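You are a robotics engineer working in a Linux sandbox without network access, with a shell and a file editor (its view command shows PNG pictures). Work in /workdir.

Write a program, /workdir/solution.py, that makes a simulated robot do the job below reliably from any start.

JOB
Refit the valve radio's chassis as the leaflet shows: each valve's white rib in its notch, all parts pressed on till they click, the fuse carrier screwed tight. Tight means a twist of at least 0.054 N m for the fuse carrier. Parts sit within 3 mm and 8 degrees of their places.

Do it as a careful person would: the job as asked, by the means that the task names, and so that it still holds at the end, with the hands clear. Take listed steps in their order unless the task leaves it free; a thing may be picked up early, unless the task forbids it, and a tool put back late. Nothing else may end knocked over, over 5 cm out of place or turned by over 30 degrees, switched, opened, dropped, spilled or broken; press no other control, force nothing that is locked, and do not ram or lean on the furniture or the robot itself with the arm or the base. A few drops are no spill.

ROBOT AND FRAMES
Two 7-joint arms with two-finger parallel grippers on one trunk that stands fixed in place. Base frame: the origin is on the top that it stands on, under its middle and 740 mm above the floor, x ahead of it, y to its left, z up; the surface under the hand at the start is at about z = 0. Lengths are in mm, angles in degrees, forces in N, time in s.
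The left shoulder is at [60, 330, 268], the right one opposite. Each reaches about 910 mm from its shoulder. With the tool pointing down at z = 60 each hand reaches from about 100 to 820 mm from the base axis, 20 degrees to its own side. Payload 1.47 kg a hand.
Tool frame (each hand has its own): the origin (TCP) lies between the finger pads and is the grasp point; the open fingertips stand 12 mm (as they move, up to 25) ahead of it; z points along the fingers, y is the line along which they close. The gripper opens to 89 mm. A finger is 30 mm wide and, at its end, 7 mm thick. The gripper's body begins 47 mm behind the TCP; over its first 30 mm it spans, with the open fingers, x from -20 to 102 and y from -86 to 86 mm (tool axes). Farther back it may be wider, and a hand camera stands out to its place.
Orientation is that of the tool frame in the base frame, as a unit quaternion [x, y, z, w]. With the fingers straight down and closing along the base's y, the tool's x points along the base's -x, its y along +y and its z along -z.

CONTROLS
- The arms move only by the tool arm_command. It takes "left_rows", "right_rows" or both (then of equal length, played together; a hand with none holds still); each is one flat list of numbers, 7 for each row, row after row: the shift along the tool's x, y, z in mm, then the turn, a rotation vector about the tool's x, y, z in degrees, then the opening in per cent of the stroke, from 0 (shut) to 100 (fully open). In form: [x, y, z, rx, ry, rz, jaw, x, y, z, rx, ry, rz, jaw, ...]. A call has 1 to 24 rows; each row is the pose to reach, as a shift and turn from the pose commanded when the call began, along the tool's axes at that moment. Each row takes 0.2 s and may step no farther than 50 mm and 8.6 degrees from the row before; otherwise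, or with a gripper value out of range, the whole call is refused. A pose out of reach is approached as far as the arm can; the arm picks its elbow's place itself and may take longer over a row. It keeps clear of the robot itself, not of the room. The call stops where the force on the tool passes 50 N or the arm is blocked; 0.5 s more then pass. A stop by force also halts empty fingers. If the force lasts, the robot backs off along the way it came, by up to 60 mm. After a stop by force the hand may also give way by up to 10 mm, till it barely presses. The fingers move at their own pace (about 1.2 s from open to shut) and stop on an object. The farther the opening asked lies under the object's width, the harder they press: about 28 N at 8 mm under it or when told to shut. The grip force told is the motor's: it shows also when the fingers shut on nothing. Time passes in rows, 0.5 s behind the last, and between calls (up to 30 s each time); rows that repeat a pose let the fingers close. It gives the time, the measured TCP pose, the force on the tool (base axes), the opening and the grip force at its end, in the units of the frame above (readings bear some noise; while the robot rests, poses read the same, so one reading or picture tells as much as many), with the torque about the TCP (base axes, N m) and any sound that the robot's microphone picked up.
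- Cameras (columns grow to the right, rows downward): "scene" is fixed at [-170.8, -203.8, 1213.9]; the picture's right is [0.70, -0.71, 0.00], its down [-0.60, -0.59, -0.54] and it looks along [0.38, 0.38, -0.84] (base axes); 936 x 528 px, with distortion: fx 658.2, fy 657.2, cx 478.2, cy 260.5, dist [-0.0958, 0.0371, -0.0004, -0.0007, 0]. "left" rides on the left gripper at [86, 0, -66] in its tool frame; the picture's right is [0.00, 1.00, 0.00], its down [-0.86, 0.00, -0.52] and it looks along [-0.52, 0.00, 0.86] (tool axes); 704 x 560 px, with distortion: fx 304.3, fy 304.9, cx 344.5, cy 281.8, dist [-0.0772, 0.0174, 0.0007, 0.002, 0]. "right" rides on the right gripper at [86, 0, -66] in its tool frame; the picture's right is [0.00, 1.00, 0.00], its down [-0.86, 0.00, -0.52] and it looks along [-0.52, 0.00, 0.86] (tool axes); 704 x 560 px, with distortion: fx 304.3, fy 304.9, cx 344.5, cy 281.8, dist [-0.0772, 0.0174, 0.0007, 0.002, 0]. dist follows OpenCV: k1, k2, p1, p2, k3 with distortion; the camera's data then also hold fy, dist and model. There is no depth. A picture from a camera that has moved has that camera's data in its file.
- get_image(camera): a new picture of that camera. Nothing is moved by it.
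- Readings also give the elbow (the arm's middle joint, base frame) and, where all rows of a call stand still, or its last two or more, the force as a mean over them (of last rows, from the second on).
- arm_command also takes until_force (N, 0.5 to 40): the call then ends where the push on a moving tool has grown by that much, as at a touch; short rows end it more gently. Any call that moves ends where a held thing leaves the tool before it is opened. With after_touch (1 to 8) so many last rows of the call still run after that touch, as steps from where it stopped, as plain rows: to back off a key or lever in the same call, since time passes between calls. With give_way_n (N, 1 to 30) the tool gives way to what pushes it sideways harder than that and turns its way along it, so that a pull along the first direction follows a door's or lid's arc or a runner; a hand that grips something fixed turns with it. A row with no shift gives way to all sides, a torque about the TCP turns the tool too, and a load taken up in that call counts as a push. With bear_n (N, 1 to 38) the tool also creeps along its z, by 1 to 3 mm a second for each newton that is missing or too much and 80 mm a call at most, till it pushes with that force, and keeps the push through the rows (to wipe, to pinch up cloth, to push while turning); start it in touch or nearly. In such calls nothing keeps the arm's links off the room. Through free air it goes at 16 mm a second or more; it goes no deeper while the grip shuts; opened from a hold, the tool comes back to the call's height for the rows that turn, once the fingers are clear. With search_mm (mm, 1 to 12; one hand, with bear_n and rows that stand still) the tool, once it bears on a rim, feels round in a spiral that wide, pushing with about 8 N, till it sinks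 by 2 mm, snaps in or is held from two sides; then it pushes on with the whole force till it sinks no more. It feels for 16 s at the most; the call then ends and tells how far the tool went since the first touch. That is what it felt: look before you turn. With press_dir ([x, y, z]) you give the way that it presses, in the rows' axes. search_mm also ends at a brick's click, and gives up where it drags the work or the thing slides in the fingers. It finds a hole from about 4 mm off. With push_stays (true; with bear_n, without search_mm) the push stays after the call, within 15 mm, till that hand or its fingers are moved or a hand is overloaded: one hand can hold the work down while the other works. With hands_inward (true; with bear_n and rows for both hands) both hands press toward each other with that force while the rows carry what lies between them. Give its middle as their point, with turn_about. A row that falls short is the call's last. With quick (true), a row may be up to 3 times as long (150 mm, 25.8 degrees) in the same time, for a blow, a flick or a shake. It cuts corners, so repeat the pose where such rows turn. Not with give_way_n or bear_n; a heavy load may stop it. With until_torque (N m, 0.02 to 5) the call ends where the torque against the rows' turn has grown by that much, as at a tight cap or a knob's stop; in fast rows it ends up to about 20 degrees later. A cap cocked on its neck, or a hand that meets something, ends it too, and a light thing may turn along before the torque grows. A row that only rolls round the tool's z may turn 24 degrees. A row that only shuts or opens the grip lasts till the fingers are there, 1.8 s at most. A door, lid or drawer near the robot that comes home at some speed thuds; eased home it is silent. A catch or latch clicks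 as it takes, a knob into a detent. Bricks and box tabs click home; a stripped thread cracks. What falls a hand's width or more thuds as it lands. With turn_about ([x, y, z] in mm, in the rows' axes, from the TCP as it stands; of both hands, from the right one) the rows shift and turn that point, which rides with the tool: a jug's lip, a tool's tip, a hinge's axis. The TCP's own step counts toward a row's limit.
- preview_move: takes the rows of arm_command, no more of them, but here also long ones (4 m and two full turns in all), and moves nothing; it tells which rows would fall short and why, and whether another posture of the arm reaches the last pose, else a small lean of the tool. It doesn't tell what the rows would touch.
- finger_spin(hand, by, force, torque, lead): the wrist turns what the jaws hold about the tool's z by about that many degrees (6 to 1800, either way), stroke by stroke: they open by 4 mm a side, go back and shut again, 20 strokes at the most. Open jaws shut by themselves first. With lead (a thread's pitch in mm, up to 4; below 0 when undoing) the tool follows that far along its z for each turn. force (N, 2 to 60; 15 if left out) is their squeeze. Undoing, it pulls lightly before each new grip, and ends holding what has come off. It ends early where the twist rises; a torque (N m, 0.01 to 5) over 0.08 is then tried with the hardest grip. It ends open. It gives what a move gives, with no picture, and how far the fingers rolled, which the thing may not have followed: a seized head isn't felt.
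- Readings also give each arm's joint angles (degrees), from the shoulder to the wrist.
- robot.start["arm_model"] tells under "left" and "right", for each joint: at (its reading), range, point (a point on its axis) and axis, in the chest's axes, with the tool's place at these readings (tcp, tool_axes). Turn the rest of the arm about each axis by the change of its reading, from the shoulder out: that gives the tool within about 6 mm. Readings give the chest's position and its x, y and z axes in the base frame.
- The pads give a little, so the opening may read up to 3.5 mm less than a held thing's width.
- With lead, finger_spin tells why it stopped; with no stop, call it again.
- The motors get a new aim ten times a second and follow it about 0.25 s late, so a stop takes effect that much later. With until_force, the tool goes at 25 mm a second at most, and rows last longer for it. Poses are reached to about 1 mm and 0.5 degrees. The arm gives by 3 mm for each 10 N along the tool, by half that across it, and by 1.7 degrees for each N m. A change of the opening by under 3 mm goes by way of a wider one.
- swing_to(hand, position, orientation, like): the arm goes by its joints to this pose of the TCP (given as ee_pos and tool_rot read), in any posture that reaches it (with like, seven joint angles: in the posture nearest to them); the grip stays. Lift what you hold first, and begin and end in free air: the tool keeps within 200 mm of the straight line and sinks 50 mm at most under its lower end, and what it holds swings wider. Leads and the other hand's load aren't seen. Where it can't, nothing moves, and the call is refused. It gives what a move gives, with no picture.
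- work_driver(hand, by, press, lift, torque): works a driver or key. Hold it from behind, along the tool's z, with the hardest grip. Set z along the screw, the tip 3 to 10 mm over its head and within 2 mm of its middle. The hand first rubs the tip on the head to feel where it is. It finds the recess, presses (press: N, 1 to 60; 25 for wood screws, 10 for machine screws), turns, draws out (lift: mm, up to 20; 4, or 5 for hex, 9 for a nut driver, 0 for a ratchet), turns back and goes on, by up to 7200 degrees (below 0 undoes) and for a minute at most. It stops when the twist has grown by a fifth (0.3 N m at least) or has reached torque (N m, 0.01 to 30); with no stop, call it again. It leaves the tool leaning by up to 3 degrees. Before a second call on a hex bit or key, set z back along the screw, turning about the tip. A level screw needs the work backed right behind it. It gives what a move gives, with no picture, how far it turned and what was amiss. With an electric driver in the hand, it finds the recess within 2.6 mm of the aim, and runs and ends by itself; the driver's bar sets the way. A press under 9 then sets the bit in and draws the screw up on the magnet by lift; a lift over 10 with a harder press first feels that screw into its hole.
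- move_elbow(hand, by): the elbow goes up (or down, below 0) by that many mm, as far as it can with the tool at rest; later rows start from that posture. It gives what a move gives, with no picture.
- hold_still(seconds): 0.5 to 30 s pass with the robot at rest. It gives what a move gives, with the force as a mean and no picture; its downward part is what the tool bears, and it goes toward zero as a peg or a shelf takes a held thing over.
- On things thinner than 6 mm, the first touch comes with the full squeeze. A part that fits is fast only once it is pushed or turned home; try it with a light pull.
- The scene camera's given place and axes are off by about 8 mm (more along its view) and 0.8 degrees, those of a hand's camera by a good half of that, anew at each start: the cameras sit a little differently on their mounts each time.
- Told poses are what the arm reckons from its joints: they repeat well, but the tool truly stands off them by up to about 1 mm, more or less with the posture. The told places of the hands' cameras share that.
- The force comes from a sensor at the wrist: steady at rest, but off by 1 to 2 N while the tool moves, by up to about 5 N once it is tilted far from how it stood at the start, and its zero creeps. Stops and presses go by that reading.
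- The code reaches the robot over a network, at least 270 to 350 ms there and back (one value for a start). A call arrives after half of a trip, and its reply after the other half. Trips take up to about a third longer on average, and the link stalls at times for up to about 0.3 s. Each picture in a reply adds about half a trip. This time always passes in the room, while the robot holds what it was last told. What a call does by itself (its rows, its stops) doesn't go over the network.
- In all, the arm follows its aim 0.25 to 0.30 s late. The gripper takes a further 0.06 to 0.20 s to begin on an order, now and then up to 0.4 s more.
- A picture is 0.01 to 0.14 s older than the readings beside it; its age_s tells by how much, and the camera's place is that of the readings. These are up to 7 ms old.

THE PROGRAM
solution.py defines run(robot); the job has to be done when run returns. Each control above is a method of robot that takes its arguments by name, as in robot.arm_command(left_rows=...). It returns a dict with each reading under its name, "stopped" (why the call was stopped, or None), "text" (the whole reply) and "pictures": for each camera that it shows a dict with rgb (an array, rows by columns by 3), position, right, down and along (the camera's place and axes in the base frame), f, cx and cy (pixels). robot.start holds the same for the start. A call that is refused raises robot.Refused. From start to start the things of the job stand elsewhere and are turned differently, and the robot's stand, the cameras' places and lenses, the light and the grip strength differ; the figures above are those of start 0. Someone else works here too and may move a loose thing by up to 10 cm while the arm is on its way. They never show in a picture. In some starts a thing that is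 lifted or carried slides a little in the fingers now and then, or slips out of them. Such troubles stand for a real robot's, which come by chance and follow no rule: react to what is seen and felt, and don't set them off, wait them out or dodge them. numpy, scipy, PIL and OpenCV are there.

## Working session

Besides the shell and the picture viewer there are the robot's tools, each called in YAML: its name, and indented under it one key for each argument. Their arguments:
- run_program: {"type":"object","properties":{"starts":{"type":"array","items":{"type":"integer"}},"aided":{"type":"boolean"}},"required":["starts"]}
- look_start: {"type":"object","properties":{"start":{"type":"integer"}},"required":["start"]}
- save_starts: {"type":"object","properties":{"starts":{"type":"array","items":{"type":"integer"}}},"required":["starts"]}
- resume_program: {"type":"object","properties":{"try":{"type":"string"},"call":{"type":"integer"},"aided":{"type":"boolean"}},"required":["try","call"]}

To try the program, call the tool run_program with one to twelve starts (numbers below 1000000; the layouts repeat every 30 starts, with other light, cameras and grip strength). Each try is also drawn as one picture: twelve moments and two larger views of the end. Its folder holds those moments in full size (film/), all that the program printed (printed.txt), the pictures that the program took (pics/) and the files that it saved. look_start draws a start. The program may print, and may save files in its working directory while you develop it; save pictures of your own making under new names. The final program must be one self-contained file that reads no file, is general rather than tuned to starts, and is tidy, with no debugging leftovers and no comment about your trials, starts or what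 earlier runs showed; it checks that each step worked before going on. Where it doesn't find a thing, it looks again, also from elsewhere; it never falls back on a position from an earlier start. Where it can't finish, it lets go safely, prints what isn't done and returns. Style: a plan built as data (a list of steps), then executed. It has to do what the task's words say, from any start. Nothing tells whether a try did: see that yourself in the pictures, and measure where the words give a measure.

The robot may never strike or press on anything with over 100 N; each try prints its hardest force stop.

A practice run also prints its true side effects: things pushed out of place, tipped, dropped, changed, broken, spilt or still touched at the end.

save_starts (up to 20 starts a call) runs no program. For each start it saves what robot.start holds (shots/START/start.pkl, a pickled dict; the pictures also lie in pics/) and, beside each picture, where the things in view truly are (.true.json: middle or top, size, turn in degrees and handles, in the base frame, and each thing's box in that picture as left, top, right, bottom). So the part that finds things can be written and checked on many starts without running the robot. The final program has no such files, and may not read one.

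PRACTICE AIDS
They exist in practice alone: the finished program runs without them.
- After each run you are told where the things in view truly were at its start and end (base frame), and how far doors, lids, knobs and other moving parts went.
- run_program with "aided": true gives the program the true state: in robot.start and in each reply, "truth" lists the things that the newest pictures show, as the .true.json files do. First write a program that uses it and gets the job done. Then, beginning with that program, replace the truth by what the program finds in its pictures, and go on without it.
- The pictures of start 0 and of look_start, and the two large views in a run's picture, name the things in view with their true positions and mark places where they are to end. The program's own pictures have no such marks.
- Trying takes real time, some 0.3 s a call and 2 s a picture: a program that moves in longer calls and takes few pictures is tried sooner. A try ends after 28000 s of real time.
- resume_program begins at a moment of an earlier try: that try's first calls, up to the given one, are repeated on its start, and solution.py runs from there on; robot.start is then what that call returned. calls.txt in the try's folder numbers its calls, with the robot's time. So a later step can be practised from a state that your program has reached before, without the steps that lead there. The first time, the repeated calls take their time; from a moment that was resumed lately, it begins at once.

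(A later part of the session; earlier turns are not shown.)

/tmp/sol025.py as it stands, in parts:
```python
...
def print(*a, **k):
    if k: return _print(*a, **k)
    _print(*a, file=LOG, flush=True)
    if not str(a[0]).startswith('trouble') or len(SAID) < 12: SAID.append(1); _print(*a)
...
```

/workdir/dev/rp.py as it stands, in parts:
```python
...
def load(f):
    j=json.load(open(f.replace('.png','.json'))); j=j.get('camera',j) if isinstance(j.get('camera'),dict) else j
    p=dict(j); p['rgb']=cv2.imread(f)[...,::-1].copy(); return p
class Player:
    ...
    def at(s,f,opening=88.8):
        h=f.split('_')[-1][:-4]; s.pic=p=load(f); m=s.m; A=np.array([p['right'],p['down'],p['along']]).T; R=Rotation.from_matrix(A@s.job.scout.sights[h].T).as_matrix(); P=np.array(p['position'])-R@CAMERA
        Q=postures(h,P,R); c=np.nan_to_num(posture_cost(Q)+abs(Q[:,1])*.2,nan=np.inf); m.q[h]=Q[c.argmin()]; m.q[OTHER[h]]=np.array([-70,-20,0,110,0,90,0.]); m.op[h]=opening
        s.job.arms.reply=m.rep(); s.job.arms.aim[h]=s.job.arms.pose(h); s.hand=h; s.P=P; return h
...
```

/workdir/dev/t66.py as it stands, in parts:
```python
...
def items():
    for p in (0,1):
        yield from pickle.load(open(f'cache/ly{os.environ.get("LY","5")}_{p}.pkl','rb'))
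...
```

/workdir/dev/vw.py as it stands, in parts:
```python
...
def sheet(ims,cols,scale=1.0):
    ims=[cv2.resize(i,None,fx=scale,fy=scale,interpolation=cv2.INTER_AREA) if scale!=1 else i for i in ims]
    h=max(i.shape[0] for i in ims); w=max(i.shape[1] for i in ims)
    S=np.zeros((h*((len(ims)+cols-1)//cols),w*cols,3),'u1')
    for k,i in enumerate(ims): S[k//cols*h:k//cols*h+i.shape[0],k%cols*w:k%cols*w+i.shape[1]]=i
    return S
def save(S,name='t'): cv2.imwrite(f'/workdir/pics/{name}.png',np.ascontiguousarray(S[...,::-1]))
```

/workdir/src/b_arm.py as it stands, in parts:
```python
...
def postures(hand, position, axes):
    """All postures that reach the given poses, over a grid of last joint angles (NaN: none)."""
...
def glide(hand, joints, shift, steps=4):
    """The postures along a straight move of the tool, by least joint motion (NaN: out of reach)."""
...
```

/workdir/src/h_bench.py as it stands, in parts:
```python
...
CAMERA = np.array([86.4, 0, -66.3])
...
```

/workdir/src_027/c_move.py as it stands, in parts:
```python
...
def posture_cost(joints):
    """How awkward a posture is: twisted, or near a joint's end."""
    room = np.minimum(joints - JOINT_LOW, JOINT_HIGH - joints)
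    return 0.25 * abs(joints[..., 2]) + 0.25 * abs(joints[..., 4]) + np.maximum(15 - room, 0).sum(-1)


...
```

View /workdir/pics/t.png

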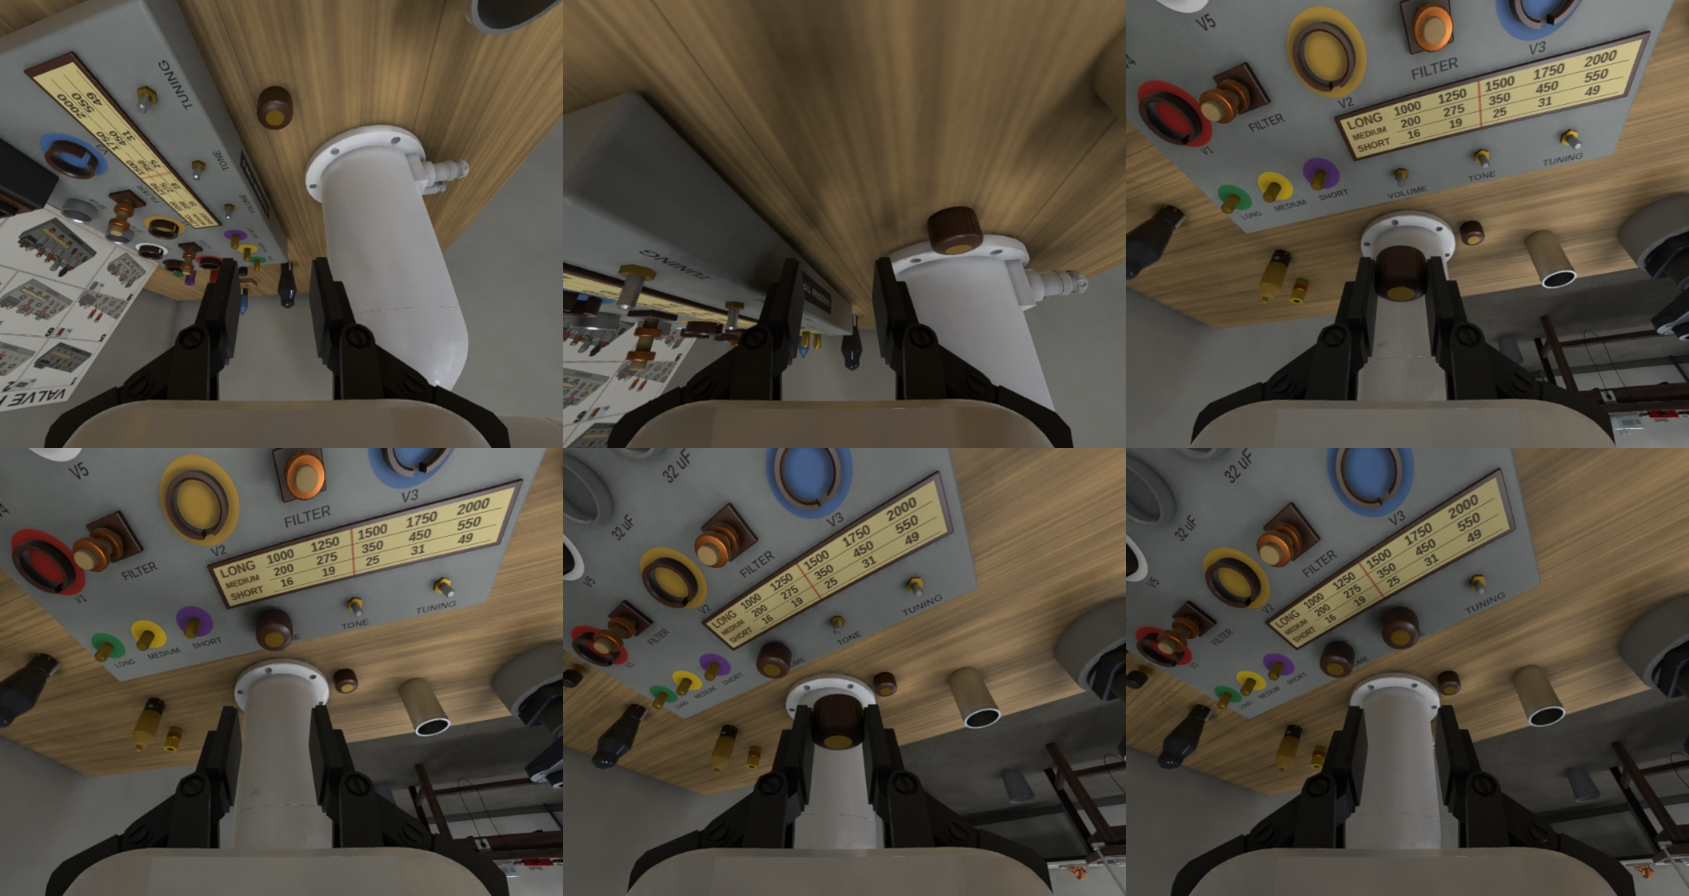

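```bash
cd /workdir; cat src/e_room.py; cat src/c_move.py; sed -n 1,72p runs/033_start348/calls.txt | tr '\n' ';'
```

```text
# ---------------------------------------------------------------- the room

MAST = [prism((0, 0), (0, 0), 0, 62, 50), prism((-19, 0), (91, 30), 0, 106, bottom=84),
        prism((-5, 0), (30, 25), 0, 90), prism((19, 0), (3, 0), 0, 1000, 19, 100, -0.23)]
ARM_FEET = [each for x, y, _ in SHOULDER.values()
            for each in (prism((x, y), (0, 0), 0, 14, 64), prism((x - 70, y), (30, 25), 0, 70))]
LEAFLET_HALF, LEAFLET_RISE = 210.0, np.array([152.0, 0, 267])


def find_leaflet(views, near):
    """Score, middle of the foot and yaw of the leaning leaflet, by its white margin."""
    rise, reach = unit(LEAFLET_RISE), length(LEAFLET_RISE)
    border = [(across, up, 0, sign) for across in np.linspace(-195, 195, 14) for up, sign in ((0, -1), (reach, 1))]
    border += [(sign * LEAFLET_HALF, up, sign, 0) for up in np.linspace(15, reach - 15, 10) for sign in (-1, 1)]
    border, frame = np.array(border), np.array([(0, 1, 0), rise])
    best = np.array([500.0, near, 0])
    for spans, step, band in (((130, 220, 12), (10, 10, 3), 9), ((12, 12, 3), (3, 3, 1), 4), ((3, 3, 1), (1, 1, 0.5), 3)):
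        tries = best + np.array(list(itertools.product(*(np.arange(-a, a + 0.1, b) for a, b in zip(spans, step)))))
        total, count = np.zeros((2, len(tries), len(border)), np.float32)
        for view in views:
            white = cv2.GaussianBlur(tone(view.smooth.min(-1)), (0, 0), band / 5)
            (seen, inner), (also, outer) = (
                view.sees((border[:, :2] + side * border[:, 2:]) @ frame @ turn(2, -tries[:, 2])
                          + (tries * (1, 1, 0))[:, None]) for side in (-band, band))
            seen &= also
            total += seen * (sample(white, inner) - sample(white, outer)).clip(-0.3, 0.5)
            count += seen
        scores = (total / (count + 0.3)).mean(-1)
        best = tries[scores.argmax()]
    return (scores.max(), *best)


def table_edge(views, axis, span, start):
    """How far the wood is seen to reach along x or y from a start, and whether it ends there."""
    low, high = np.zeros(2), np.zeros(2)
    low[axis], high[axis], (low[1 - axis], high[1 - axis]) = start, start + 700, span
    tones, seen = mosaic(views, level_grid(low, high, 4, 0))
    warmth = np.moveaxis(np.where(seen, tones[..., 0] - tones[..., 2], np.nan), 1 - axis, 0)
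    known = np.cumprod(np.isfinite(warmth).sum(1) >= 10).sum()
    if known < 12:
        return start, False
    warmth = np.nanpercentile(warmth[:known], 60, axis=1)
    bare = np.convolve(warmth < np.median(warmth[:10]) - 0.2, np.ones(3), "valid") == 3
    return start + 4.0 * (bare.argmax() if bare.any() else known), bool(bare.any())
# ---------------------------------------------------------------- moving clear of the room

class Trouble(Exception):
    """A step did not go as planned."""


FELL_SHORT = "the arm fell short"
Prism = namedtuple("Prism", "x y half_x half_y yaw top rounding bottom lean")


def prism(centre, half, yaw, top, rounding=0.0, bottom=-1000.0, lean=0.0):
    """An obstacle whose footprint is a rectangle widened by a radius; it may lean along its own x."""
    return Prism(centre[0], centre[1], half[0], half[1], yaw, top, rounding, bottom, lean)


def prism_gaps(balls, prisms):
    """The distance of each ball from the nearest of the prisms."""
    x, y, half_x, half_y, yaw, top, rounding, bottom, lean = np.asarray(prisms, np.float32).T
    balls = balls.astype(np.float32)
    cos, sin = np.cos(np.radians(yaw)), np.sin(np.radians(yaw))
    dx, dy, z = balls[..., 0:1] - x, balls[..., 1:2] - y, balls[..., 2:3]
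    a, b = (abs(dx * cos + dy * sin - lean * z) - half_x) / np.hypot(1, lean), abs(dy * cos - dx * sin) - half_y
    side, above = beyond(a, b) - rounding, np.maximum(z - top, bottom - z)
    return beyond(side, above).min(-1) - balls[..., 3]


def beyond(a, b):
    """The distance from a corner, given those from its two faces."""
    return np.sqrt(np.maximum(a, 0) ** 2 + np.maximum(b, 0) ** 2) + np.minimum(np.maximum(a, b), 0)


def tool_gap(balls, prisms):
    """The room that a gripper has to spare among prisms on the table; its body wants more than its fingers."""
    gaps = np.minimum(prism_gaps(balls, prisms), balls[..., 2] - balls[..., 3])
    gaps[..., :len(BODY_BALLS)] -= 4
    return gaps.min(-1)


def posture_cost(joints):
    """How awkward a posture is: twisted, or near a joint's end."""
    room = np.minimum(joints - JOINT_LOW, JOINT_HIGH - joints)
    return 0.25 * abs(joints[..., 2]) + 0.25 * abs(joints[..., 4]) + np.maximum(15 - room, 0).sum(-1)


def off_shoulder(hand, position):
    """How far a point lies from the upright through a shoulder, where the arm's swings are erratic."""
    return length((position - SHOULDER[hand])[..., :2])


def swing_time(start, goal):
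    return 1.5 + abs(goal - start).max(-1) / 55


class Arms:
    """Both arms: their last readings, straight moves, and swings that keep clear of the room."""

    def __init__(self, robot):
        self.robot = robot
        self.reply = robot.start
        self.aim = {hand: self.pose(hand) for hand in HANDS}
        self.jaw = {hand: FULL_OPENING for hand in HANDS}
        self.load = {hand: np.zeros((0, 4)) for hand in HANDS}
        self.trail = {hand: [self.joints(hand)] for hand in HANDS}
        self.missed = {hand: deque(maxlen=8) for hand in HANDS}
        self.blocked = {hand: [] for hand in HANDS}
        self.sounds = []

    def pose(self, hand):
        return (np.array(self.reply[hand + "_ee_pos"], float),
                Rotation.from_quat(self.reply[hand + "_tool_rot"]).as_matrix())

    def joints(self, hand):
        return np.array(self.reply[hand + "_joint angles"], float)

    def opening(self, hand):
        return self.reply[hand + "_opening"]

    def balls(self, hand, joints=None, laden=True):
        """Balls that cover an arm with its gripper and load, as it stands or in another posture."""
        joints = self.joints(hand) if joints is None else joints
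        gripper = np.r_[hand_balls(self.opening(hand)), self.load[hand][:None if laden else 0]]
        return np.concatenate([arm_balls(hand, joints), carry_balls(gripper, *tool_pose(hand, joints))], -2)

    def note(self, hand, reply):
        """Take in the reply to a move; each sound is kept with where the arm was before and after."""
        before, self.reply = self.balls(hand), reply
        for sound in re.findall(r"\w+", " ".join(re.findall(r"heard: (.*)", reply["text"]))):
            self.sounds.append((sound, np.r_[before, self.balls(hand)]))
        return reply["stopped"]

    def astray(self, hand, shift, angle):
        (position, axes), (aimed_at, aimed_along) = self.pose(hand), self.aim[hand]
        return length(position - aimed_at) > shift or length(spin_of(axes.T @ aimed_along)) > angle

    def move(self, hand, position=None, axes=None, jaw=None, step=45.0, dwell=0, **options):
        """Go straight to a pose; returns why the move was stopped, or None."""
        self.jaw[hand] = self.jaw[hand] if jaw is None else min(max(jaw, 0.0), FULL_OPENING)
        position = self.aim[hand][0] if position is None else np.asarray(position, float)
        axes = self.aim[hand][1] if axes is None else axes
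        while True:
            origin, frame = self.aim[hand]
            change = np.r_[(position - origin) @ frame, spin_of(frame.T @ axes)]
            count = max(1, math.ceil(max(length(change[:3]) / step, length(change[3:]) / 8) - 1e-6))
            done = min(count, 24 - dwell)
            rows = [float(value) for k in [*range(1, done + 1)] + [done] * dwell
                    for value in (*(change * k / count), 100 * (self.jaw[hand] / FULL_OPENING))]
            stopped = self.note(hand, self.robot.arm_command(**{hand + "_rows": rows}, **options))
            change *= done / count
            self.aim[hand] = (origin + frame @ change[:3], frame @ spin(change[3:]))
            if not stopped and "bear_n" not in options and ("out of reach" in self.reply["text"] or self.astray(hand, 8, 4)):
                stopped = FELL_SHORT
            if stopped or "bear_n" in options or self.astray(hand, 1.5, 0.7):
                self.aim[hand] = self.pose(hand)
            if stopped or done == count:
                return stopped

    @staticmethod
    def gaps(hand, joints, obstacles, gripper, others):
        """Room to spare in these postures: to the obstacles, within the arm, to the other arm."""
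        arm, tool = arm_balls(hand, joints), carry_balls(gripper, *tool_pose(hand, joints))
        outer = np.minimum(prism_gaps(arm[..., 6:, :], obstacles).min(-1) - 10, tool_gap(tool, obstacles))
        return np.stack([outer, own_gap(arm, tool), ball_gap(np.concatenate([arm[..., 6:, :], tool], -2), others)], -1)

    def waypoints(self, hand, ends, scatter):
        """The two ends of a swing, and postures that it may go by."""
        shifted = [glide(hand, ends, np.array(shift))[:, -1]
                   for shift in ((0, 0, 90), (0, 0, 200), (-60, -60, 50), (70, 0, 60))]
        nodes = shifted + [ends + (q1, 0, 0, 0, 0, 0, 0) for q1 in (-20, 20)]
        for share, (q2, q4) in itertools.product((0, 0.25, 0.5, 0.75, 1), ((-10, 115), (-25, 125), (5, 100))):
            q1, q7 = ((1 - share, share) @ ends)[[0, 6]]
            nodes.append([(q1, q2, 0, q4, 0, 180 - q4 - q2, q7)])
        nodes.append(((0.65, 0.35), (0.35, 0.65)) @ shifted[1])
        nodes.append([(*node[:6], q7) for node in shifted[1] for q7 in ends[:, 6]])
        nodes = np.concatenate([ends, self.trail[hand][-10:]] + nodes)
        if scatter:
            random = np.random.default_rng(scatter)
            nodes = np.r_[nodes, ends[np.arange(150) % 2] + random.normal(0, scatter, (150, 7))]
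        tools = tool_pose(hand, nodes)[0]
        sound = (((nodes > JOINT_LOW + 2) & (nodes < JOINT_HIGH - 2)).all(-1)
                 & (tools[:, 2] < 520) & (off_shoulder(hand, tools) > 150))
        return np.r_[ends, nodes[2:][sound[2:]]]

    def route(self, hand, goal, obstacles, barred=(), utmost=24, scatter=0):
        """Postures to swing through to the goal, or None; failing the plain ones, ever more scattered are tried."""
        others, gripper = self.balls(OTHER[hand]), np.r_[hand_balls(self.opening(hand)), self.load[hand]]
        nodes = self.waypoints(hand, np.array([self.joints(hand), goal]), scatter)
        wanted = np.array([20.0, 30, 45])
        spare = self.gaps(hand, nodes, obstacles, gripper, others)
        usable = [i for i in range(len(nodes)) if i < 2 or (spare[i] >= wanted - (scatter > 0) * 10).all()]

        def clear(i, j):
            if any(abs(nodes[i] - a).max() < 8 and abs(nodes[j] - b).max() < 8 for a, b in barred):
                return False
            share = np.linspace(0, 1, 4 + int(abs(nodes[j] - nodes[i]).max() / 4))[:, None]
            way = (1 - share) * nodes[i] + share * nodes[j]
            track = tool_pose(hand, way)[0]
            line = unit(track[-1] - track[0])
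            along = ((track - track[0]) @ line).clip(0, length(track[-1] - track[0]))
            if (length(track - track[0] - along[:, None] * line).max() > 175
                    or track[:, 2].min() < min(track[0, 2], track[-1, 2]) - 38
                    or off_shoulder(hand, track).min() < min(130, off_shoulder(hand, track[[0, -1]]).min() - 10)):
                return False
            need = np.minimum(wanted, np.minimum(spare[i] - 3 + 60 * share, spare[j] - 3 + 60 * (1 - share)))
            return (self.gaps(hand, way, obstacles, gripper, others) >= need).all()

        queue, reached = [(0.0, 0.0, (0,))], set()
        while queue:
            _, cost, path = heapq.heappop(queue)
            last = path[-1]
            if last in reached or (len(path) > 1 and not clear(path[-2], last)):
                continue
            if last == 1:
                return nodes[list(path[1:])]
            reached.add(last)
            for node in usable:
                if node not in reached:
                    total = cost + swing_time(nodes[last], nodes[node])
                    rest = 0 if node == 1 else swing_time(nodes[node], goal)
                    heapq.heappush(queue, (total + rest, total, path + (node,)))
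        return self.route(hand, goal, obstacles, barred, utmost, scatter + 12) if scatter < utmost else None

    def legs(self, hand, goal, obstacles):
        """The stages of a straight swing: short ones near a wall or the robot, where a long one may bend."""
        start, gripper = self.joints(hand), np.r_[hand_balls(self.opening(hand)), self.load[hand]]
        way = np.linspace(start, goal, 2 + int(abs(goal - start).max() / 15))
        spare = self.gaps(hand, way, [each for each in obstacles if each.top > 500], gripper, self.balls(OTHER[hand]))
        tight = (spare < (60, 45, 65)).any(-1)
        return way[1:][tight[:-1] | tight[1:] | np.r_[tight[2:], True]]

    def swing_straight(self, hand, goal, obstacles):
        start = self.joints(hand)
        for joints in self.legs(hand, goal, obstacles):
            position, axes = tool_pose(hand, joints)
            stopped = self.note(hand, self.robot.swing_to(
                hand=hand, position=position.tolist(), like=joints.tolist(),
                orientation=Rotation.from_matrix(axes).as_quat().tolist()))
            self.aim[hand] = self.pose(hand) if stopped else (position, axes)
            if stopped:
                self.blocked[hand] += [(start, goal), (self.joints(hand), goal)]
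                self.missed[hand].append(goal)
                raise Trouble(f"the {hand} arm's swing was stopped: {stopped}")
        self.trail[hand].append(goal)

    def swing(self, hand, goal, obstacles, scatter=24):
        """Bring an arm into a posture through free air; tells whether there was a way."""
        refused = []
        while len(refused) < 6 and sum(abs(end - goal).max() < 8 for _, end in refused) < 3:
            way = [] if abs(self.joints(hand) - goal).max() < 0.3 else self.route(
                hand, goal, obstacles, refused + self.blocked[hand], scatter)
            if way is None:
                break
            for joints in way:
                try:
                    self.swing_straight(hand, joints, obstacles)
                except self.robot.Refused:
                    refused.append((self.joints(hand), joints))
                    break
            else:
                return True
        self.missed[hand].append(goal)
        return False

    def settle(self, hand, positions, axes, obstacles, gripper, others, room=22, ranks=(0, 3, 7, 12, 20)):
        """For each pose the handiest clear posture and its cost (infinite: there is none)."""
        found = postures(hand, positions, axes)
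        costs = np.nan_to_num(posture_cost(found) + 2 * swing_time(self.joints(hand), found), nan=np.inf)
        for missed in self.missed[hand]:
            costs += 150 * (abs(found - missed).max(-1) < 20)
        order = np.argsort(costs, -1)[:, ranks]
        found, costs = np.take_along_axis(found, order[..., None], 1), np.take_along_axis(costs, order, 1)
        real = np.isfinite(costs)
        if real.any():
            spare = self.gaps(hand, found[real], obstacles, gripper, others)
            costs[real] += np.where((spare >= (room, 30, 45)).all(-1),
                                    np.maximum((22, 60, 80) - spare, 0) @ (1, 0.4, 0.2), np.inf)
        return found[np.arange(len(found)), costs.argmin(-1)], costs.min(-1)
1 1.7 s swing_to;2 3.8 s swing_to;3 5.2 s swing_to;4 6.8 s swing_to;5 10.2 s swing_to;6 11.6 s swing_to;7 14.1 s swing_to;8 14.4 s get_image;9 17.7 s swing_to;10 19.0 s swing_to;11 22.9 s swing_to;12 23.4 s get_image;13 26.4 s swing_to;14 26.8 s get_image;15 33.1 s swing_to;16 35.9 s swing_to;17 36.3 s get_image;18 40.0 s swing_to;19 40.5 s get_image;20 47.8 s swing_to;21 48.1 s get_image;22 51.6 s swing_to;23 52.0 s get_image;24 55.7 s swing_to;25 58.8 s swing_to;26 60.2 s swing_to;27 61.8 s swing_to;28 64.0 s swing_to;29 66.2 s swing_to;30 66.5 s get_image;31 70.8 s swing_to;32 73.3 s swing_to;33 73.7 s get_image;34 79.6 s swing_to;35 80.0 s get_image;36 85.0 s swing_to;37 85.3 s get_image;38 89.4 s swing_to;39 89.8 s get_image;40 93.2 s swing_to;41 95.4 s swing_to;42 97.9 s swing_to;43 98.2 s get_image;44 102.0 s swing_to;45 102.4 s get_image;46 106.2 s swing_to;47 108.8 s swing_to;48 110.2 s swing_to;49 110.6 s get_image;50 113.3 s swing_to;51 115.8 s swing_to;52 119.8 s swing_to;53 120.2 s get_image;54 123.9 s swing_to;55 126.3 s swing_to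;56 126.7 s get_image;57 130.2 s swing_to;58 130.5 s get_image;59 133.5 s swing_to;60 135.7 s swing_to;61 137.2 s swing_to;62 139.4 s swing_to;63 140.8 s swing_to;64 141.3 s get_image;65 144.6 s swing_to;66 146.0 s swing_to;67 147.4 s swing_to;68 149.7 s swing_to;69 152.0 s swing_to;70 152.4 s get_image;71 156.7 s swing_to;72 157.0 s get_image;
```

```bash
cd /workdir; cat src/b_arm.py | sed -n 1,197p | grep -n "" | sed -n 95,197p | cut -d: -f2-; grep -n "" runs/033_start344/calls.txt | awk '{print $1,$2,$4}' | cut -d: -f2 | sed -n 385,490p | tr '\n' ';'; ls runs/033_start344/pics | grep png | tr '\n' ' ' | cut -c1000-
```

```text
    finger = np.array(finger + [(4, 13 + 0.3 * opening, -48, 11)])
    return np.r_[BODY_BALLS, finger, finger * (1, -1, 1, 1)]


def link_frames(hand, joints):
    """Origins and axes of the seven links and of the tool, for any array of postures."""
    angles = np.asarray(joints, float) * JOINT_SIGN[hand] + JOINT_ZERO
    origin, axes, origins, frames = SHOULDER[hand], np.eye(3), [], []
    for i, (offset, twist) in enumerate(LINKS):
        origin = origin + axes @ np.array(offset, float)
        axes = axes @ turn(0, twist) @ turn(2, angles[..., i])
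        origins.append(np.broadcast_to(origin, angles.shape[:-1] + (3,)))
        frames.append(axes)
    return np.stack(origins + [origin + FLANGE * axes[..., 2]], -2), np.stack(frames + [axes], -3)


def tool_pose(hand, joints):
    origins, frames = link_frames(hand, joints)
    return origins[..., 7, :], frames[..., 7, :, :]


def carry_balls(balls, position, axes):
    """Balls given in a frame, put into the base frame."""
    centres = position[..., None, :] + balls[:, :3] @ np.swapaxes(axes, -1, -2)
    return np.concatenate([centres, np.broadcast_to(balls[:, 3:], centres.shape[:-1] + (1,))], -1)


def arm_balls(hand, joints):
    origins, frames = link_frames(hand, joints)
    offsets = ARM_BALLS[:, 1:4].copy()
    if hand == "left":
        offsets[np.arange(len(offsets)), 1 + ARM_LINK % 2] *= -1
    centres = origins[..., ARM_LINK, :] + (frames[..., ARM_LINK, :, :] @ offsets[..., None])[..., 0]
    return np.concatenate([centres, np.broadcast_to(ARM_BALLS[:, 4:], centres.shape[:-1] + (1,))], -1)


def ball_gap(some, others):
    """The least distance between two sets of balls."""
    a, b = some[..., :3], others[..., :3]
    squares = (a * a).sum(-1)[..., None] + (b * b).sum(-1)[..., None, :] - 2 * a @ np.swapaxes(b, -1, -2)
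    return (np.sqrt(np.maximum(squares, 0)) - some[..., None, 3] - others[..., None, :, 3]).min((-1, -2))


def own_gap(arm, hand):
    """The least distance between the parts of one arm that can meet."""
    return np.min([ball_gap(hand, arm[..., :24, :]), ball_gap(arm[..., 23:, :], arm[..., :14, :]),
                   ball_gap(arm[..., 20:23, :], arm[..., :10, :])], 0)


def postures(hand, position, axes):
    """All postures that reach the given poses, over a grid of last joint angles (NaN: none)."""
    last = np.arange(-171.0, 172, 3)
    position, axes = position[..., None, :], axes[..., None, :, :]
    wrist_axes = axes @ turn(2, -last) @ turn(0, 90)
    reach = position - FLANGE * axes[..., 2] - wrist_axes @ np.array([76.0, 97, 0]) - SHOULDER[hand]
    upper, fore, found = math.hypot(293, 52.5), math.hypot(342.5, 77.5), []
    with np.errstate(invalid="ignore", divide="ignore"):
        bend = np.arccos((length(reach) ** 2 - upper ** 2 - fore ** 2) / (2 * upper * fore))
        q4 = np.degrees(math.atan2(293, 52.5) + math.atan2(342.5, 77.5) - bend)
        elbow_axes = turn(0, 90) @ turn(2, q4)
        line3 = unit(np.array([52.5, 0, 293]) + elbow_axes @ np.array([77.5, -342.5, 0]))
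        cos5 = -(elbow_axes[..., 1] * line3).sum(-1)
        side3 = -elbow_axes[..., 1] - cos5[..., None] * line3
        line = unit(reach)
        cos6 = (wrist_axes[..., 2] * line).sum(-1)
        side6 = unit(wrist_axes[..., 2] - cos6[..., None] * line)
        swivel = (-cos5 / length(side3) * cos6 / np.sqrt(1 - cos6 ** 2))[..., None]
        frame3 = np.stack([line3, unit(side3), np.cross(line3, unit(side3))], -2)
        for branch in (1, -1):
            side = swivel * side6 + branch * np.sqrt(1 - swivel ** 2) * np.cross(line, side6)
            top = np.stack([line, side, np.cross(line, side)], -1) @ frame3
            rest = np.swapaxes(top @ elbow_axes @ turn(0, 90), -1, -2) @ wrist_axes
            q5, q6 = np.arctan2(rest[..., 0, 2], -rest[..., 1, 2]), np.arctan2(rest[..., 2, 0], rest[..., 2, 1])
            for flip in (1, -1):
                angles = (np.arctan2(flip * top[..., 1, 2], flip * top[..., 0, 2]),
                          flip * np.arccos(top[..., 2, 2].clip(-1, 1)),
                          np.arctan2(flip * top[..., 2, 1], -flip * top[..., 2, 0]),
                          np.radians(q4), q5, q6, np.radians(last) + 0 * q5)
                found.append((np.degrees(np.stack(angles, -1)) - JOINT_ZERO) * JOINT_SIGN[hand])
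        found = np.concatenate(found, -2)
        found[~((found > JOINT_LOW + 3) & (found < JOINT_HIGH - 3)).all(-1)] = np.nan
    return found


def glide(hand, joints, shift, steps=4):
    """The postures along a straight move of the tool, by least joint motion (NaN: out of reach)."""
    joints = np.array(joints, float)
    start, axes = tool_pose(hand, joints)
    way = []
    for k in range(1, steps + 1):
        for _ in range(3):
            origins, frames = link_frames(hand, joints)
            hinges = frames[..., :7, :, 2] * JOINT_SIGN[hand][:, None]
            rates = np.concatenate([np.cross(hinges, origins[..., 7:, :] - origins[..., :7, :]), 200 * hinges], -1)
            error = np.concatenate([start + shift * k / steps - origins[..., 7, :],
                                    100 * np.cross(frames[..., 7, :, :], axes, axis=-2).sum(-1)], -1)
            effort = np.linalg.solve(np.swapaxes(rates, -1, -2) @ rates + 20 * np.eye(6), error[..., None])
            joints = joints + np.degrees(rates @ effort)[..., 0].clip(-20, 20)
        good = (length(error) < 2) & ((joints > JOINT_LOW + 2) & (joints < JOINT_HIGH - 2)).all(-1)
        way.append(np.where(good[..., None], joints, np.nan))
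    return np.stack(way, -2)


385 877.6 get_image;386 879.8 swing_to;387 880.1 get_image;388 883.2 swing_to;389 883.6 get_image;390 886.3 swing_to;391 886.7 get_image;392 888.6 swing_to;393 889.0 get_image;394 891.2 swing_to;395 892.5 swing_to;396 893.9 swing_to;397 895.3 swing_to;398 896.7 swing_to;399 898.3 swing_to;400 899.7 swing_to;401 901.4 arm_command;402 901.9 get_image;403 904.6 arm_command;404 904.9 get_image;405 909.7 arm_command;406 911.4 arm_command;407 913.7 arm_command;408 915.2 swing_to;409 916.6 swing_to;410 920.6 swing_to;411 922.0 swing_to;412 923.5 swing_to;413 923.9 get_image;414 929.9 arm_command;415 931.8 arm_command;416 934.1 swing_to;417 936.2 swing_to;418 938.4 swing_to;419 940.5 swing_to;420 940.9 get_image;421 946.7 arm_command;422 949.5 arm_command;423 951.1 swing_to;424 952.6 swing_to;425 954.0 swing_to;426 955.6 swing_to;427 956.0 get_image;428 961.9 arm_command;429 963.8 arm_command;430 965.4 swing_to;431 967.5 swing_to;432 969.7 swing_to;433 971.2 swing_to;434 971.6 get_image;435 977.4 arm_command;436 979.3 arm_command;437 980.8 swing_to;438 982.9 swing_to;439 985.2 swing_to;440 987.3 swing_to;441 987.7 get_image;442 993.6 arm_command;443 995.6 arm_command;444 997.9 swing_to;445 1000.0 swing_to;446 1002.2 swing_to;447 1003.7 swing_to;448 1004.1 get_image;449 1010.0 arm_command;450 1012.0 arm_command;451 1013.5 swing_to;452 1015.6 swing_to;453 1017.9 swing_to;454 1019.3 swing_to;455 1021.8 swing_to;456 1023.4 swing_to;457 1024.8 swing_to;458 1026.2 swing_to;459 1028.5 swing_to;460 1029.0 get_image;461 1035.7 swing_to;462 1037.1 swing_to;463 1039.0 arm_command;464 1039.4 get_image;465 1042.4 arm_command;466 1042.9 get_image;467 1046.4 arm_command;468 1048.2 arm_command;469 1050.6 arm_command;470 1052.2 swing_to;471 1053.7 swing_to;472 1057.0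 swing_to;473 1058.6 swing_to;474 1060.2 swing_to;475 1060.6 get_image;476 1067.0 arm_command;477 1068.0 arm_command;478 1069.9 arm_command;479 1071.2 arm_command;480 1073.6 arm_command;481 1074.0 get_image;482 1077.2 swing_to;483 1077.7 get_image;484 1080.6 swing_to;485 1082.0 swing_to;486 1082.4 get_image;487 1084.7 swing_to;488 1086.5 swing_to;489 1087.9 arm_command;490 1088.3 get_image;eft.png 357_left.png 360_left.png 363_left.png 368_left.png 373_left.png 375_left.png 377_left.png 379_left.png 381_left.png 384_left.png 386_left.png 388_left.png 391_left.png 393_left.png 400_left.png 407_left.png 409_left.png 412_left.png 414_left.png 417_left.png 419_left.png 425_left.png 432_left.png 434_left.png 436_left.png 438_left.png 440_left.png 442_left.png 444_left.png 446_left.png 456_left.png 458_left.png 467_left.png 474_left.png 482_left.png 489_left.png 496_left.png 504_left.png 516_left.png 520_left.png 522_left.png 532_left.png 538_left.png 540_left.png 543_left.png 547_left.png 549_left.png 555_left.png 562_left.png 570_left.png 574_left.png 577_left.png 579_left.png 585_left.png 591_left.png 594_left.png 596_left.png 602_left.png 608_left.png 611_left.png 613_left.png 619_left.png 627_left.png 630_left.png 632_left.png 637_left.png 644_left.png 
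```

View /workdir/runs/033_start344/film.png

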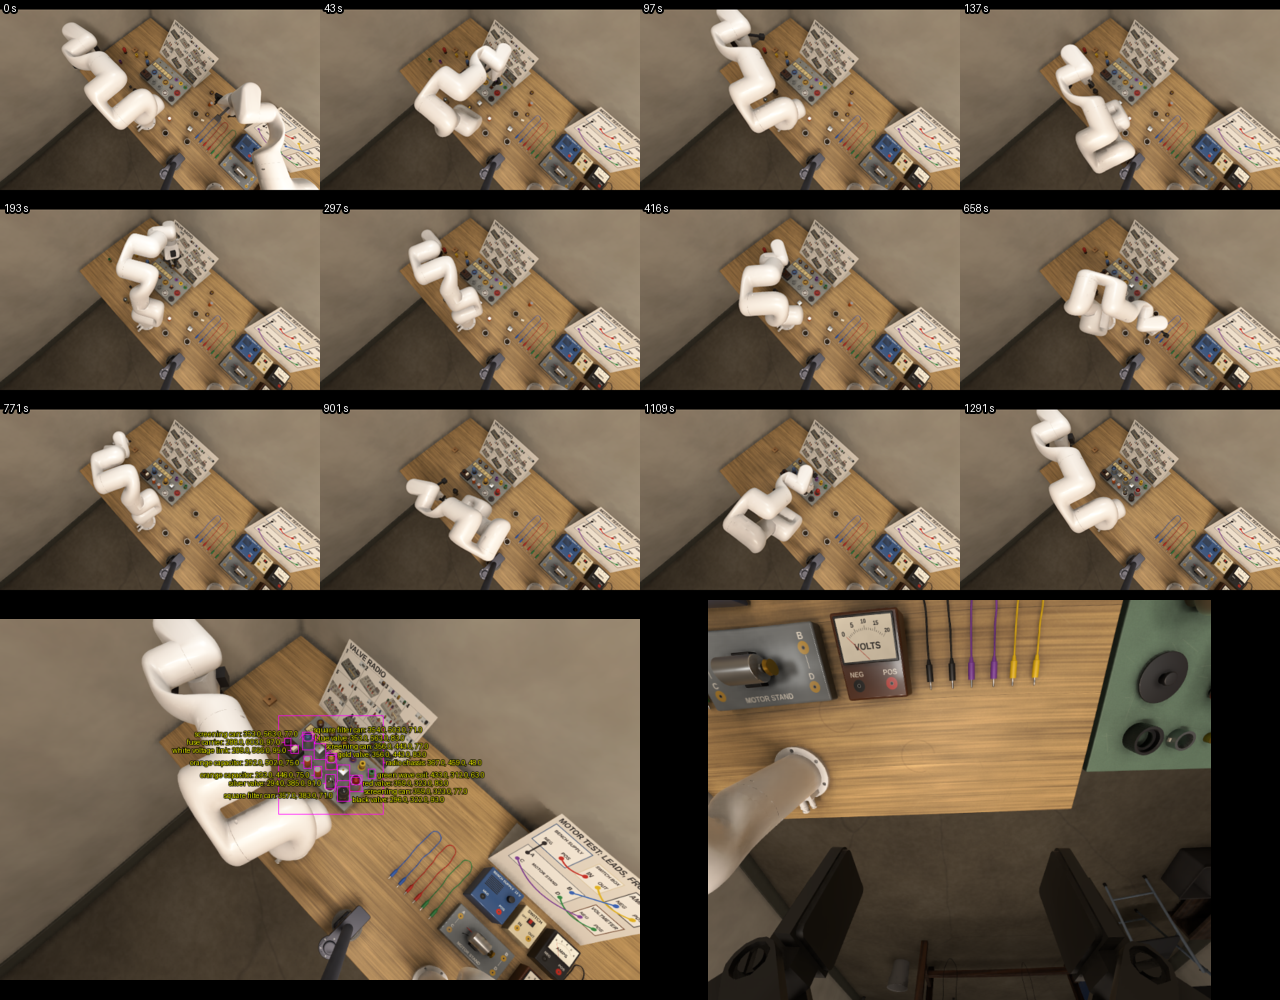

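```bash
cd /workdir/dev; cat > t85.py <<'E'
from rp import *
run=sys.argv[1]; ims=[]
for k in sys.argv[3:]:
    f=glob.glob(f'/workdir/runs/{run}/pics/{k}_*.png')[0]; p=load(f); o=cv2.resize(p['rgb'],(422,336)); cv2.putText(o,k,(3,16),0,.6,(255,255,0),2); ims.append(o); print(k,np.round(p['position']),np.round(p['along'],2))
save(sheet(ims,int(sys.argv[2])))
E
OMP_NUM_THREADS=1 python3 t85.py 033_start344 4 456 458 467 474 482 489 496 504 516 520 522 532
```

```text
456 [116. 537. 281.] [-0.28  0.   -0.96]
458 [116. 537. 212.] [-0.28  0.   -0.96]
467 [149. 775. 280.] [ 0.14 -0.24 -0.96]
474 [150. 775. 281.] [ 0.14 -0.24 -0.96]
482 [149. 775. 280.] [ 0.14 -0.24 -0.96]
489 [149. 774. 280.] [ 0.14 -0.24 -0.96]
496 [149. 774. 280.] [ 0.14 -0.24 -0.96]
504 [149. 775. 280.] [ 0.14 -0.24 -0.96]
516 [202. 607. 361.] [ 0.21 -0.19 -0.96]
520 [160. 789. 269.] [ 0.25 -0.25 -0.94]
522 [156. 791. 175.] [ 0.26 -0.24 -0.93]
532 [332. 853. 205.] [-0.47 -0.81 -0.36]
```

View /workdir/pics/t.png

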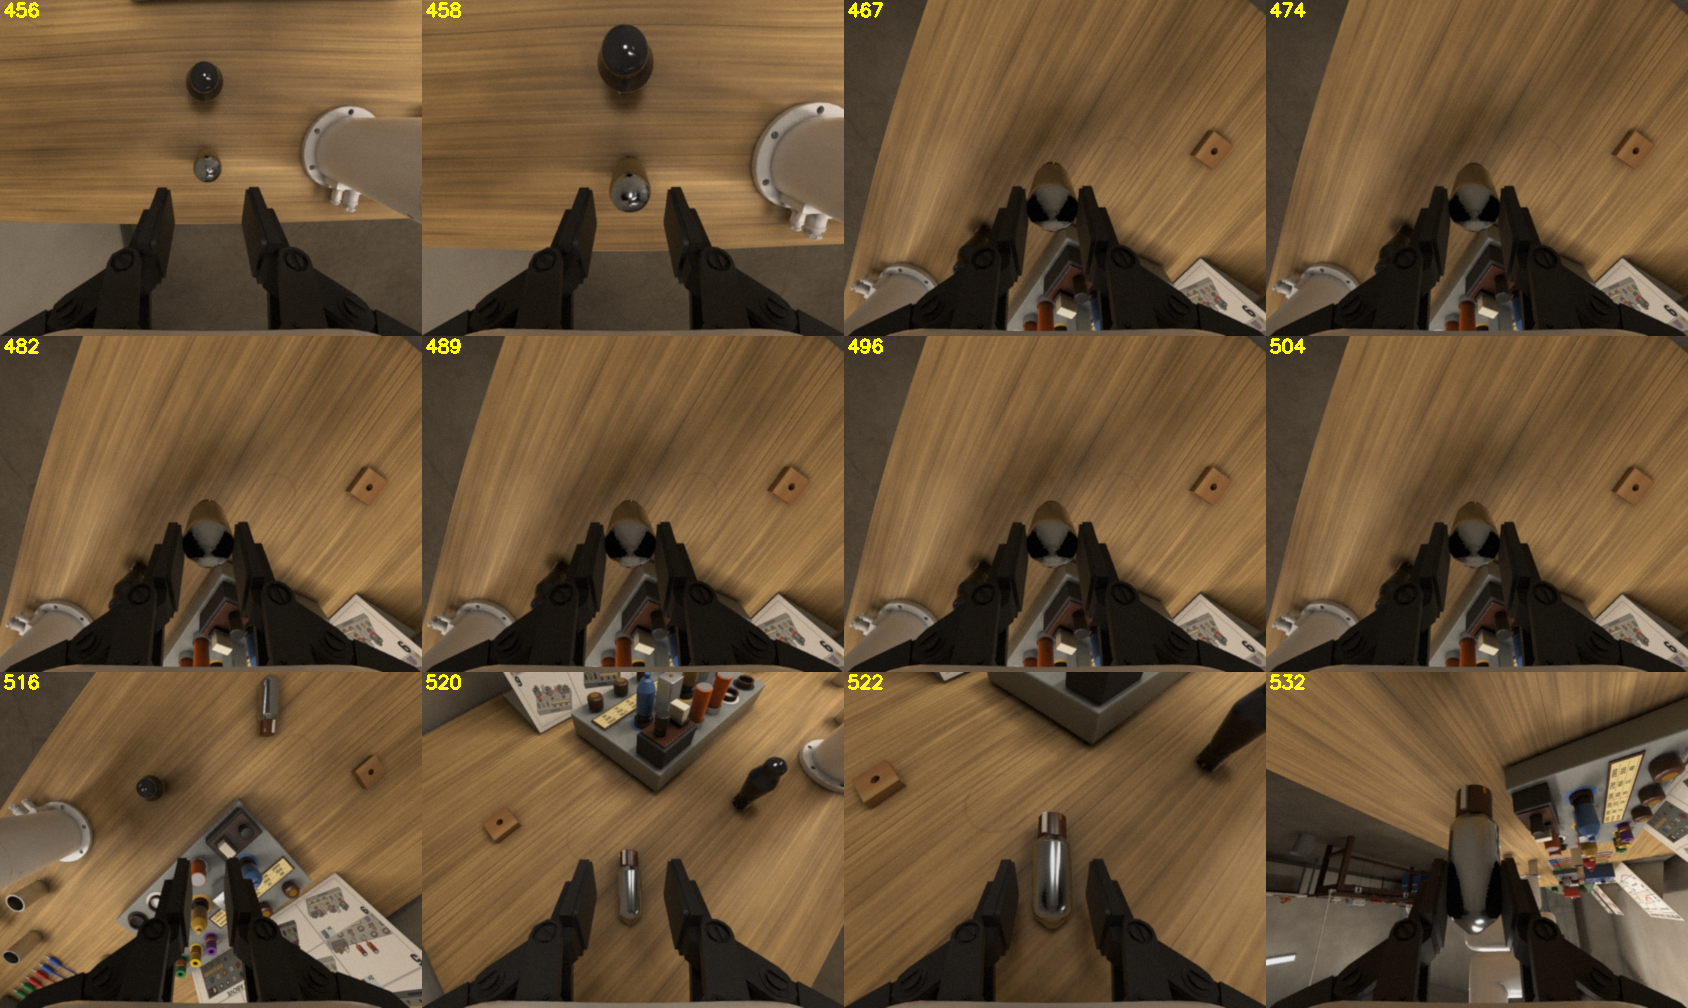

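```bash
cd /workdir/dev; sed -n 1,94p ../src/b_arm.py | grep -v "^$" | tail -62; cat > t86.py <<'E'
from rp import *
P=Player('033_start344'); f='/workdir/runs/033_start344/pics/474_left.png'; h=P.at(f); p=P.pic; print({k:v for k,v in p.items() if k!='rgb'})
A=np.array([p['right'],p['down'],p['along']]).T; R=Rotation.from_matrix(A@P.job.scout.sights[h].T).as_matrix(); X=np.array(p['position'])-R@CAMERA
Q=postures(h,X,R); c=np.nan_to_num(posture_cost(Q),nan=np.inf); print(X,R.round(2)); 
for i in np.argsort(c)[:40:4]: print(Q[i].round(),c[i].round(),glide(h,Q[i],np.array([0,0,-130.]))[-1].round())
E
OMP_NUM_THREADS=1 python3 t86.py
```

```text
    matrix[..., axis, axis] = 1
    matrix[..., i, i] = matrix[..., j, j] = np.cos(angle)
    matrix[..., j, i] = np.sin(angle)
    matrix[..., i, j] = -np.sin(angle)
    return matrix
def spin(vector):
    """The rotation matrix of a rotation vector in degrees."""
    return cv2.Rodrigues(np.radians(np.asarray(vector, float)))[0]
def spin_of(matrix):
    return Rotation.from_matrix(matrix).as_rotvec(degrees=True)
def length(vector):
    return np.linalg.norm(vector, axis=-1)
def unit(vector):
    return vector / np.maximum(length(vector), 1e-9)[..., None]
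def wrap(degrees, period=360):
    return (degrees + period / 2) % period - period / 2
def bearing(vector):
    return np.degrees(np.arctan2(vector[..., 1], vector[..., 0]))
def tool_axes(yaw, pitch):
    """The tool pointing down, its camera toward yaw + 180, leaning about the closing axis."""
    return turn(2, yaw) @ turn(1, pitch + 180)
# ---------------------------------------------------------------- the arms' shape
HANDS = ("left", "right")
OTHER = {"left": "right", "right": "left"}
SHOULDER = {"left": np.array([60.0, 330, 268]), "right": np.array([60.0, -330, 268])}
JOINT_SIGN = {"left": np.array([-1.0, 1, -1, -1, -1, 1, -1]), "right": np.array([1.0, 1, 1, -1, 1, 1, 1])}
JOINT_ZERO = np.array([0, 0, 0, 180.0, 0, 0, 0])
JOINT_LOW = np.array([-175.0, -116, -175, -3, -175, 0, -175])      # the wrist is never folded over
JOINT_HIGH = np.array([175.0, 118, 175, 181, 175, 178, 175])
LINKS = (((0, 0, 0), 0), ((0, 0, 0), -90), ((0, -293, 0), 90), ((52.5, 0, 0), 90),
         ((77.5, -342.5, 0), 90), ((0, 0, 0), 90), ((76, 97, 0), -90))
FLANGE = 150.0
FULL_OPENING = 88.8
# Balls that cover the right arm: link, x, y, z in the link's frame, radius.
ARM_BALLS = np.array([
    (0, 0, 0, -240, 52), (0, 0, 0, -195, 48), (0, 0, 0, -150, 48), (0, 0, 0, -105, 48),
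    (0, 0, 0, -55, 48), (0, 0, 0, 0, 52), (0, 0, 45, 0, 52), (0, 0, 88, 0, 50),
    (1, 0, -55, 88, 48), (1, 0, -115, 80, 48), (1, 0, -130, 10, 50), (1, 0, -175, 0, 48),
    (2, 0, 0, -65, 48), (2, 15, 0, -20, 48), (2, 52, 52, 0, 50), (2, 52, 0, 0, 50), (2, 52, -50, 0, 50),
    (3, 0, 0, 80, 48), (3, 40, -50, 78, 42), (3, 75, -90, 60, 46), (3, 77, -88, 0, 46),
    (3, 77, -140, 0, 44), (3, 77, -190, 0, 44),
    (4, 0, 25, -110, 34), (4, 0, 60, -60, 32), (4, 0, 55, 0, 42), (4, 0, 0, 0, 44),
    (5, 35, 0, -10, 44), (5, 76, -25, 0, 44), (5, 76, 20, 0, 44), (5, 76, 60, 0, 42)], float)
ARM_LINK = ARM_BALLS[:, 0].astype(int)
# Balls that cover the gripper's body and its camera: x, y, z in the tool frame, radius.
BODY_BALLS = np.array(
    [(x, y, -65, 18) for x in (-4, 16) for y in (-35, -12, 12, 35)]
    + [(0, y, z, 38) for y in (-14, 14) for z in (-100, -140)]
    + [(-46, y, z, 17) for y in (-9, 9) for z in (-92, -114)]
    + [(x, y, z, 15) for x, z in ((84, -82), (95, -76), (104, -96)) for y in (-10, 10)]
    + [(60, 0, -110, 14)], float)
def fingertip(opening):
    """How far the fingertips stand ahead of the TCP."""
    return -30.0 + math.sqrt(55.0 ** 2 - (opening / 2 - 9) ** 2)
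def hand_balls(opening):
    """Balls that cover the whole gripper at this opening."""
    half, tip = opening / 2, fingertip(opening)
    finger = [(x, half + y, tip - z, 3.5) for x in (-11.5, -4, 4, 11.5)
              for y, z in ((3.5, 3.5), (8.5, 12))]
    finger += [(x, half + 8, tip - z, 4) for x in (-11, 11) for z in (23, 34)]
    finger += [(x, half + 9, tip - 46, 8) for x in (-7, 7)]
    finger += [(0, half + 26, tip - 60, 9), (0, 45 + 0.37 * opening, tip - 70 - 0.1 * opening, 9)]
{'position': [150.1, 774.8, 280.6], 'right': [0.8657, 0.5004, -0.0028], 'down': [0.4812, -0.831, 0.279], 'along': [0.1374, -0.2429, -0.9602], 'f': 304.3, 'cx': 344.5, 'cy': 281.8, 'fy': 304.9, 'dist': [-0.0772, 0.0174, 0.0007, 0.002, 0], 'model': 'radial', 'age_s': 0.106}
[183.   716.88 194.44] [[-0.48  0.87 -0.13]
 [ 0.84  0.5   0.22]
 [ 0.26 -0.   -0.97]]
[-68. -16.   1. 142. -16.  46.  63.] 4.0 [-72.   2.   1. 149. -31.  23.  77.]
[-97. -18.  28. 142.  -4.  45.  54.] 8.0 [-105.    2.   35.  148.  -33.   24.   79.]
[-115.  -23.   46.  142.    7.   45.   45.] 13.0 [nan nan nan nan nan nan nan]
[-27. -20. -38. 141. -32.  51.  75.] 17.0 [-26.   3. -44. 149. -27.  22.  74.]
[-134.  -35.   62.  141.   27.   49.   30.] 22.0 [-161.  -23.   99.  149.   26.   22.   35.]
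[-139.  -42.   66.  140.   35.   53.   24.] 25.0 [-159.  -31.   98.  147.   43.   27.   24.]
[  4. -37. -62. 138. -52.  65.  90.] 29.0 [ 26. -25. -96. 145. -63.  40.  99.]
[-151.  -64.   70.  138.   55.   69.    9.] 31.0 [-156.  -64.   93.  143.   74.   53.    4.]
[-157.  -78.   68.  137.   65.   81.    3.] 33.0 [-156.  -82.   89.  143.   84.   69.    1.]
[  56.   28. -126.  142.   15.   46.   39.] 35.0 [nan nan nan nan nan nan nan]
```

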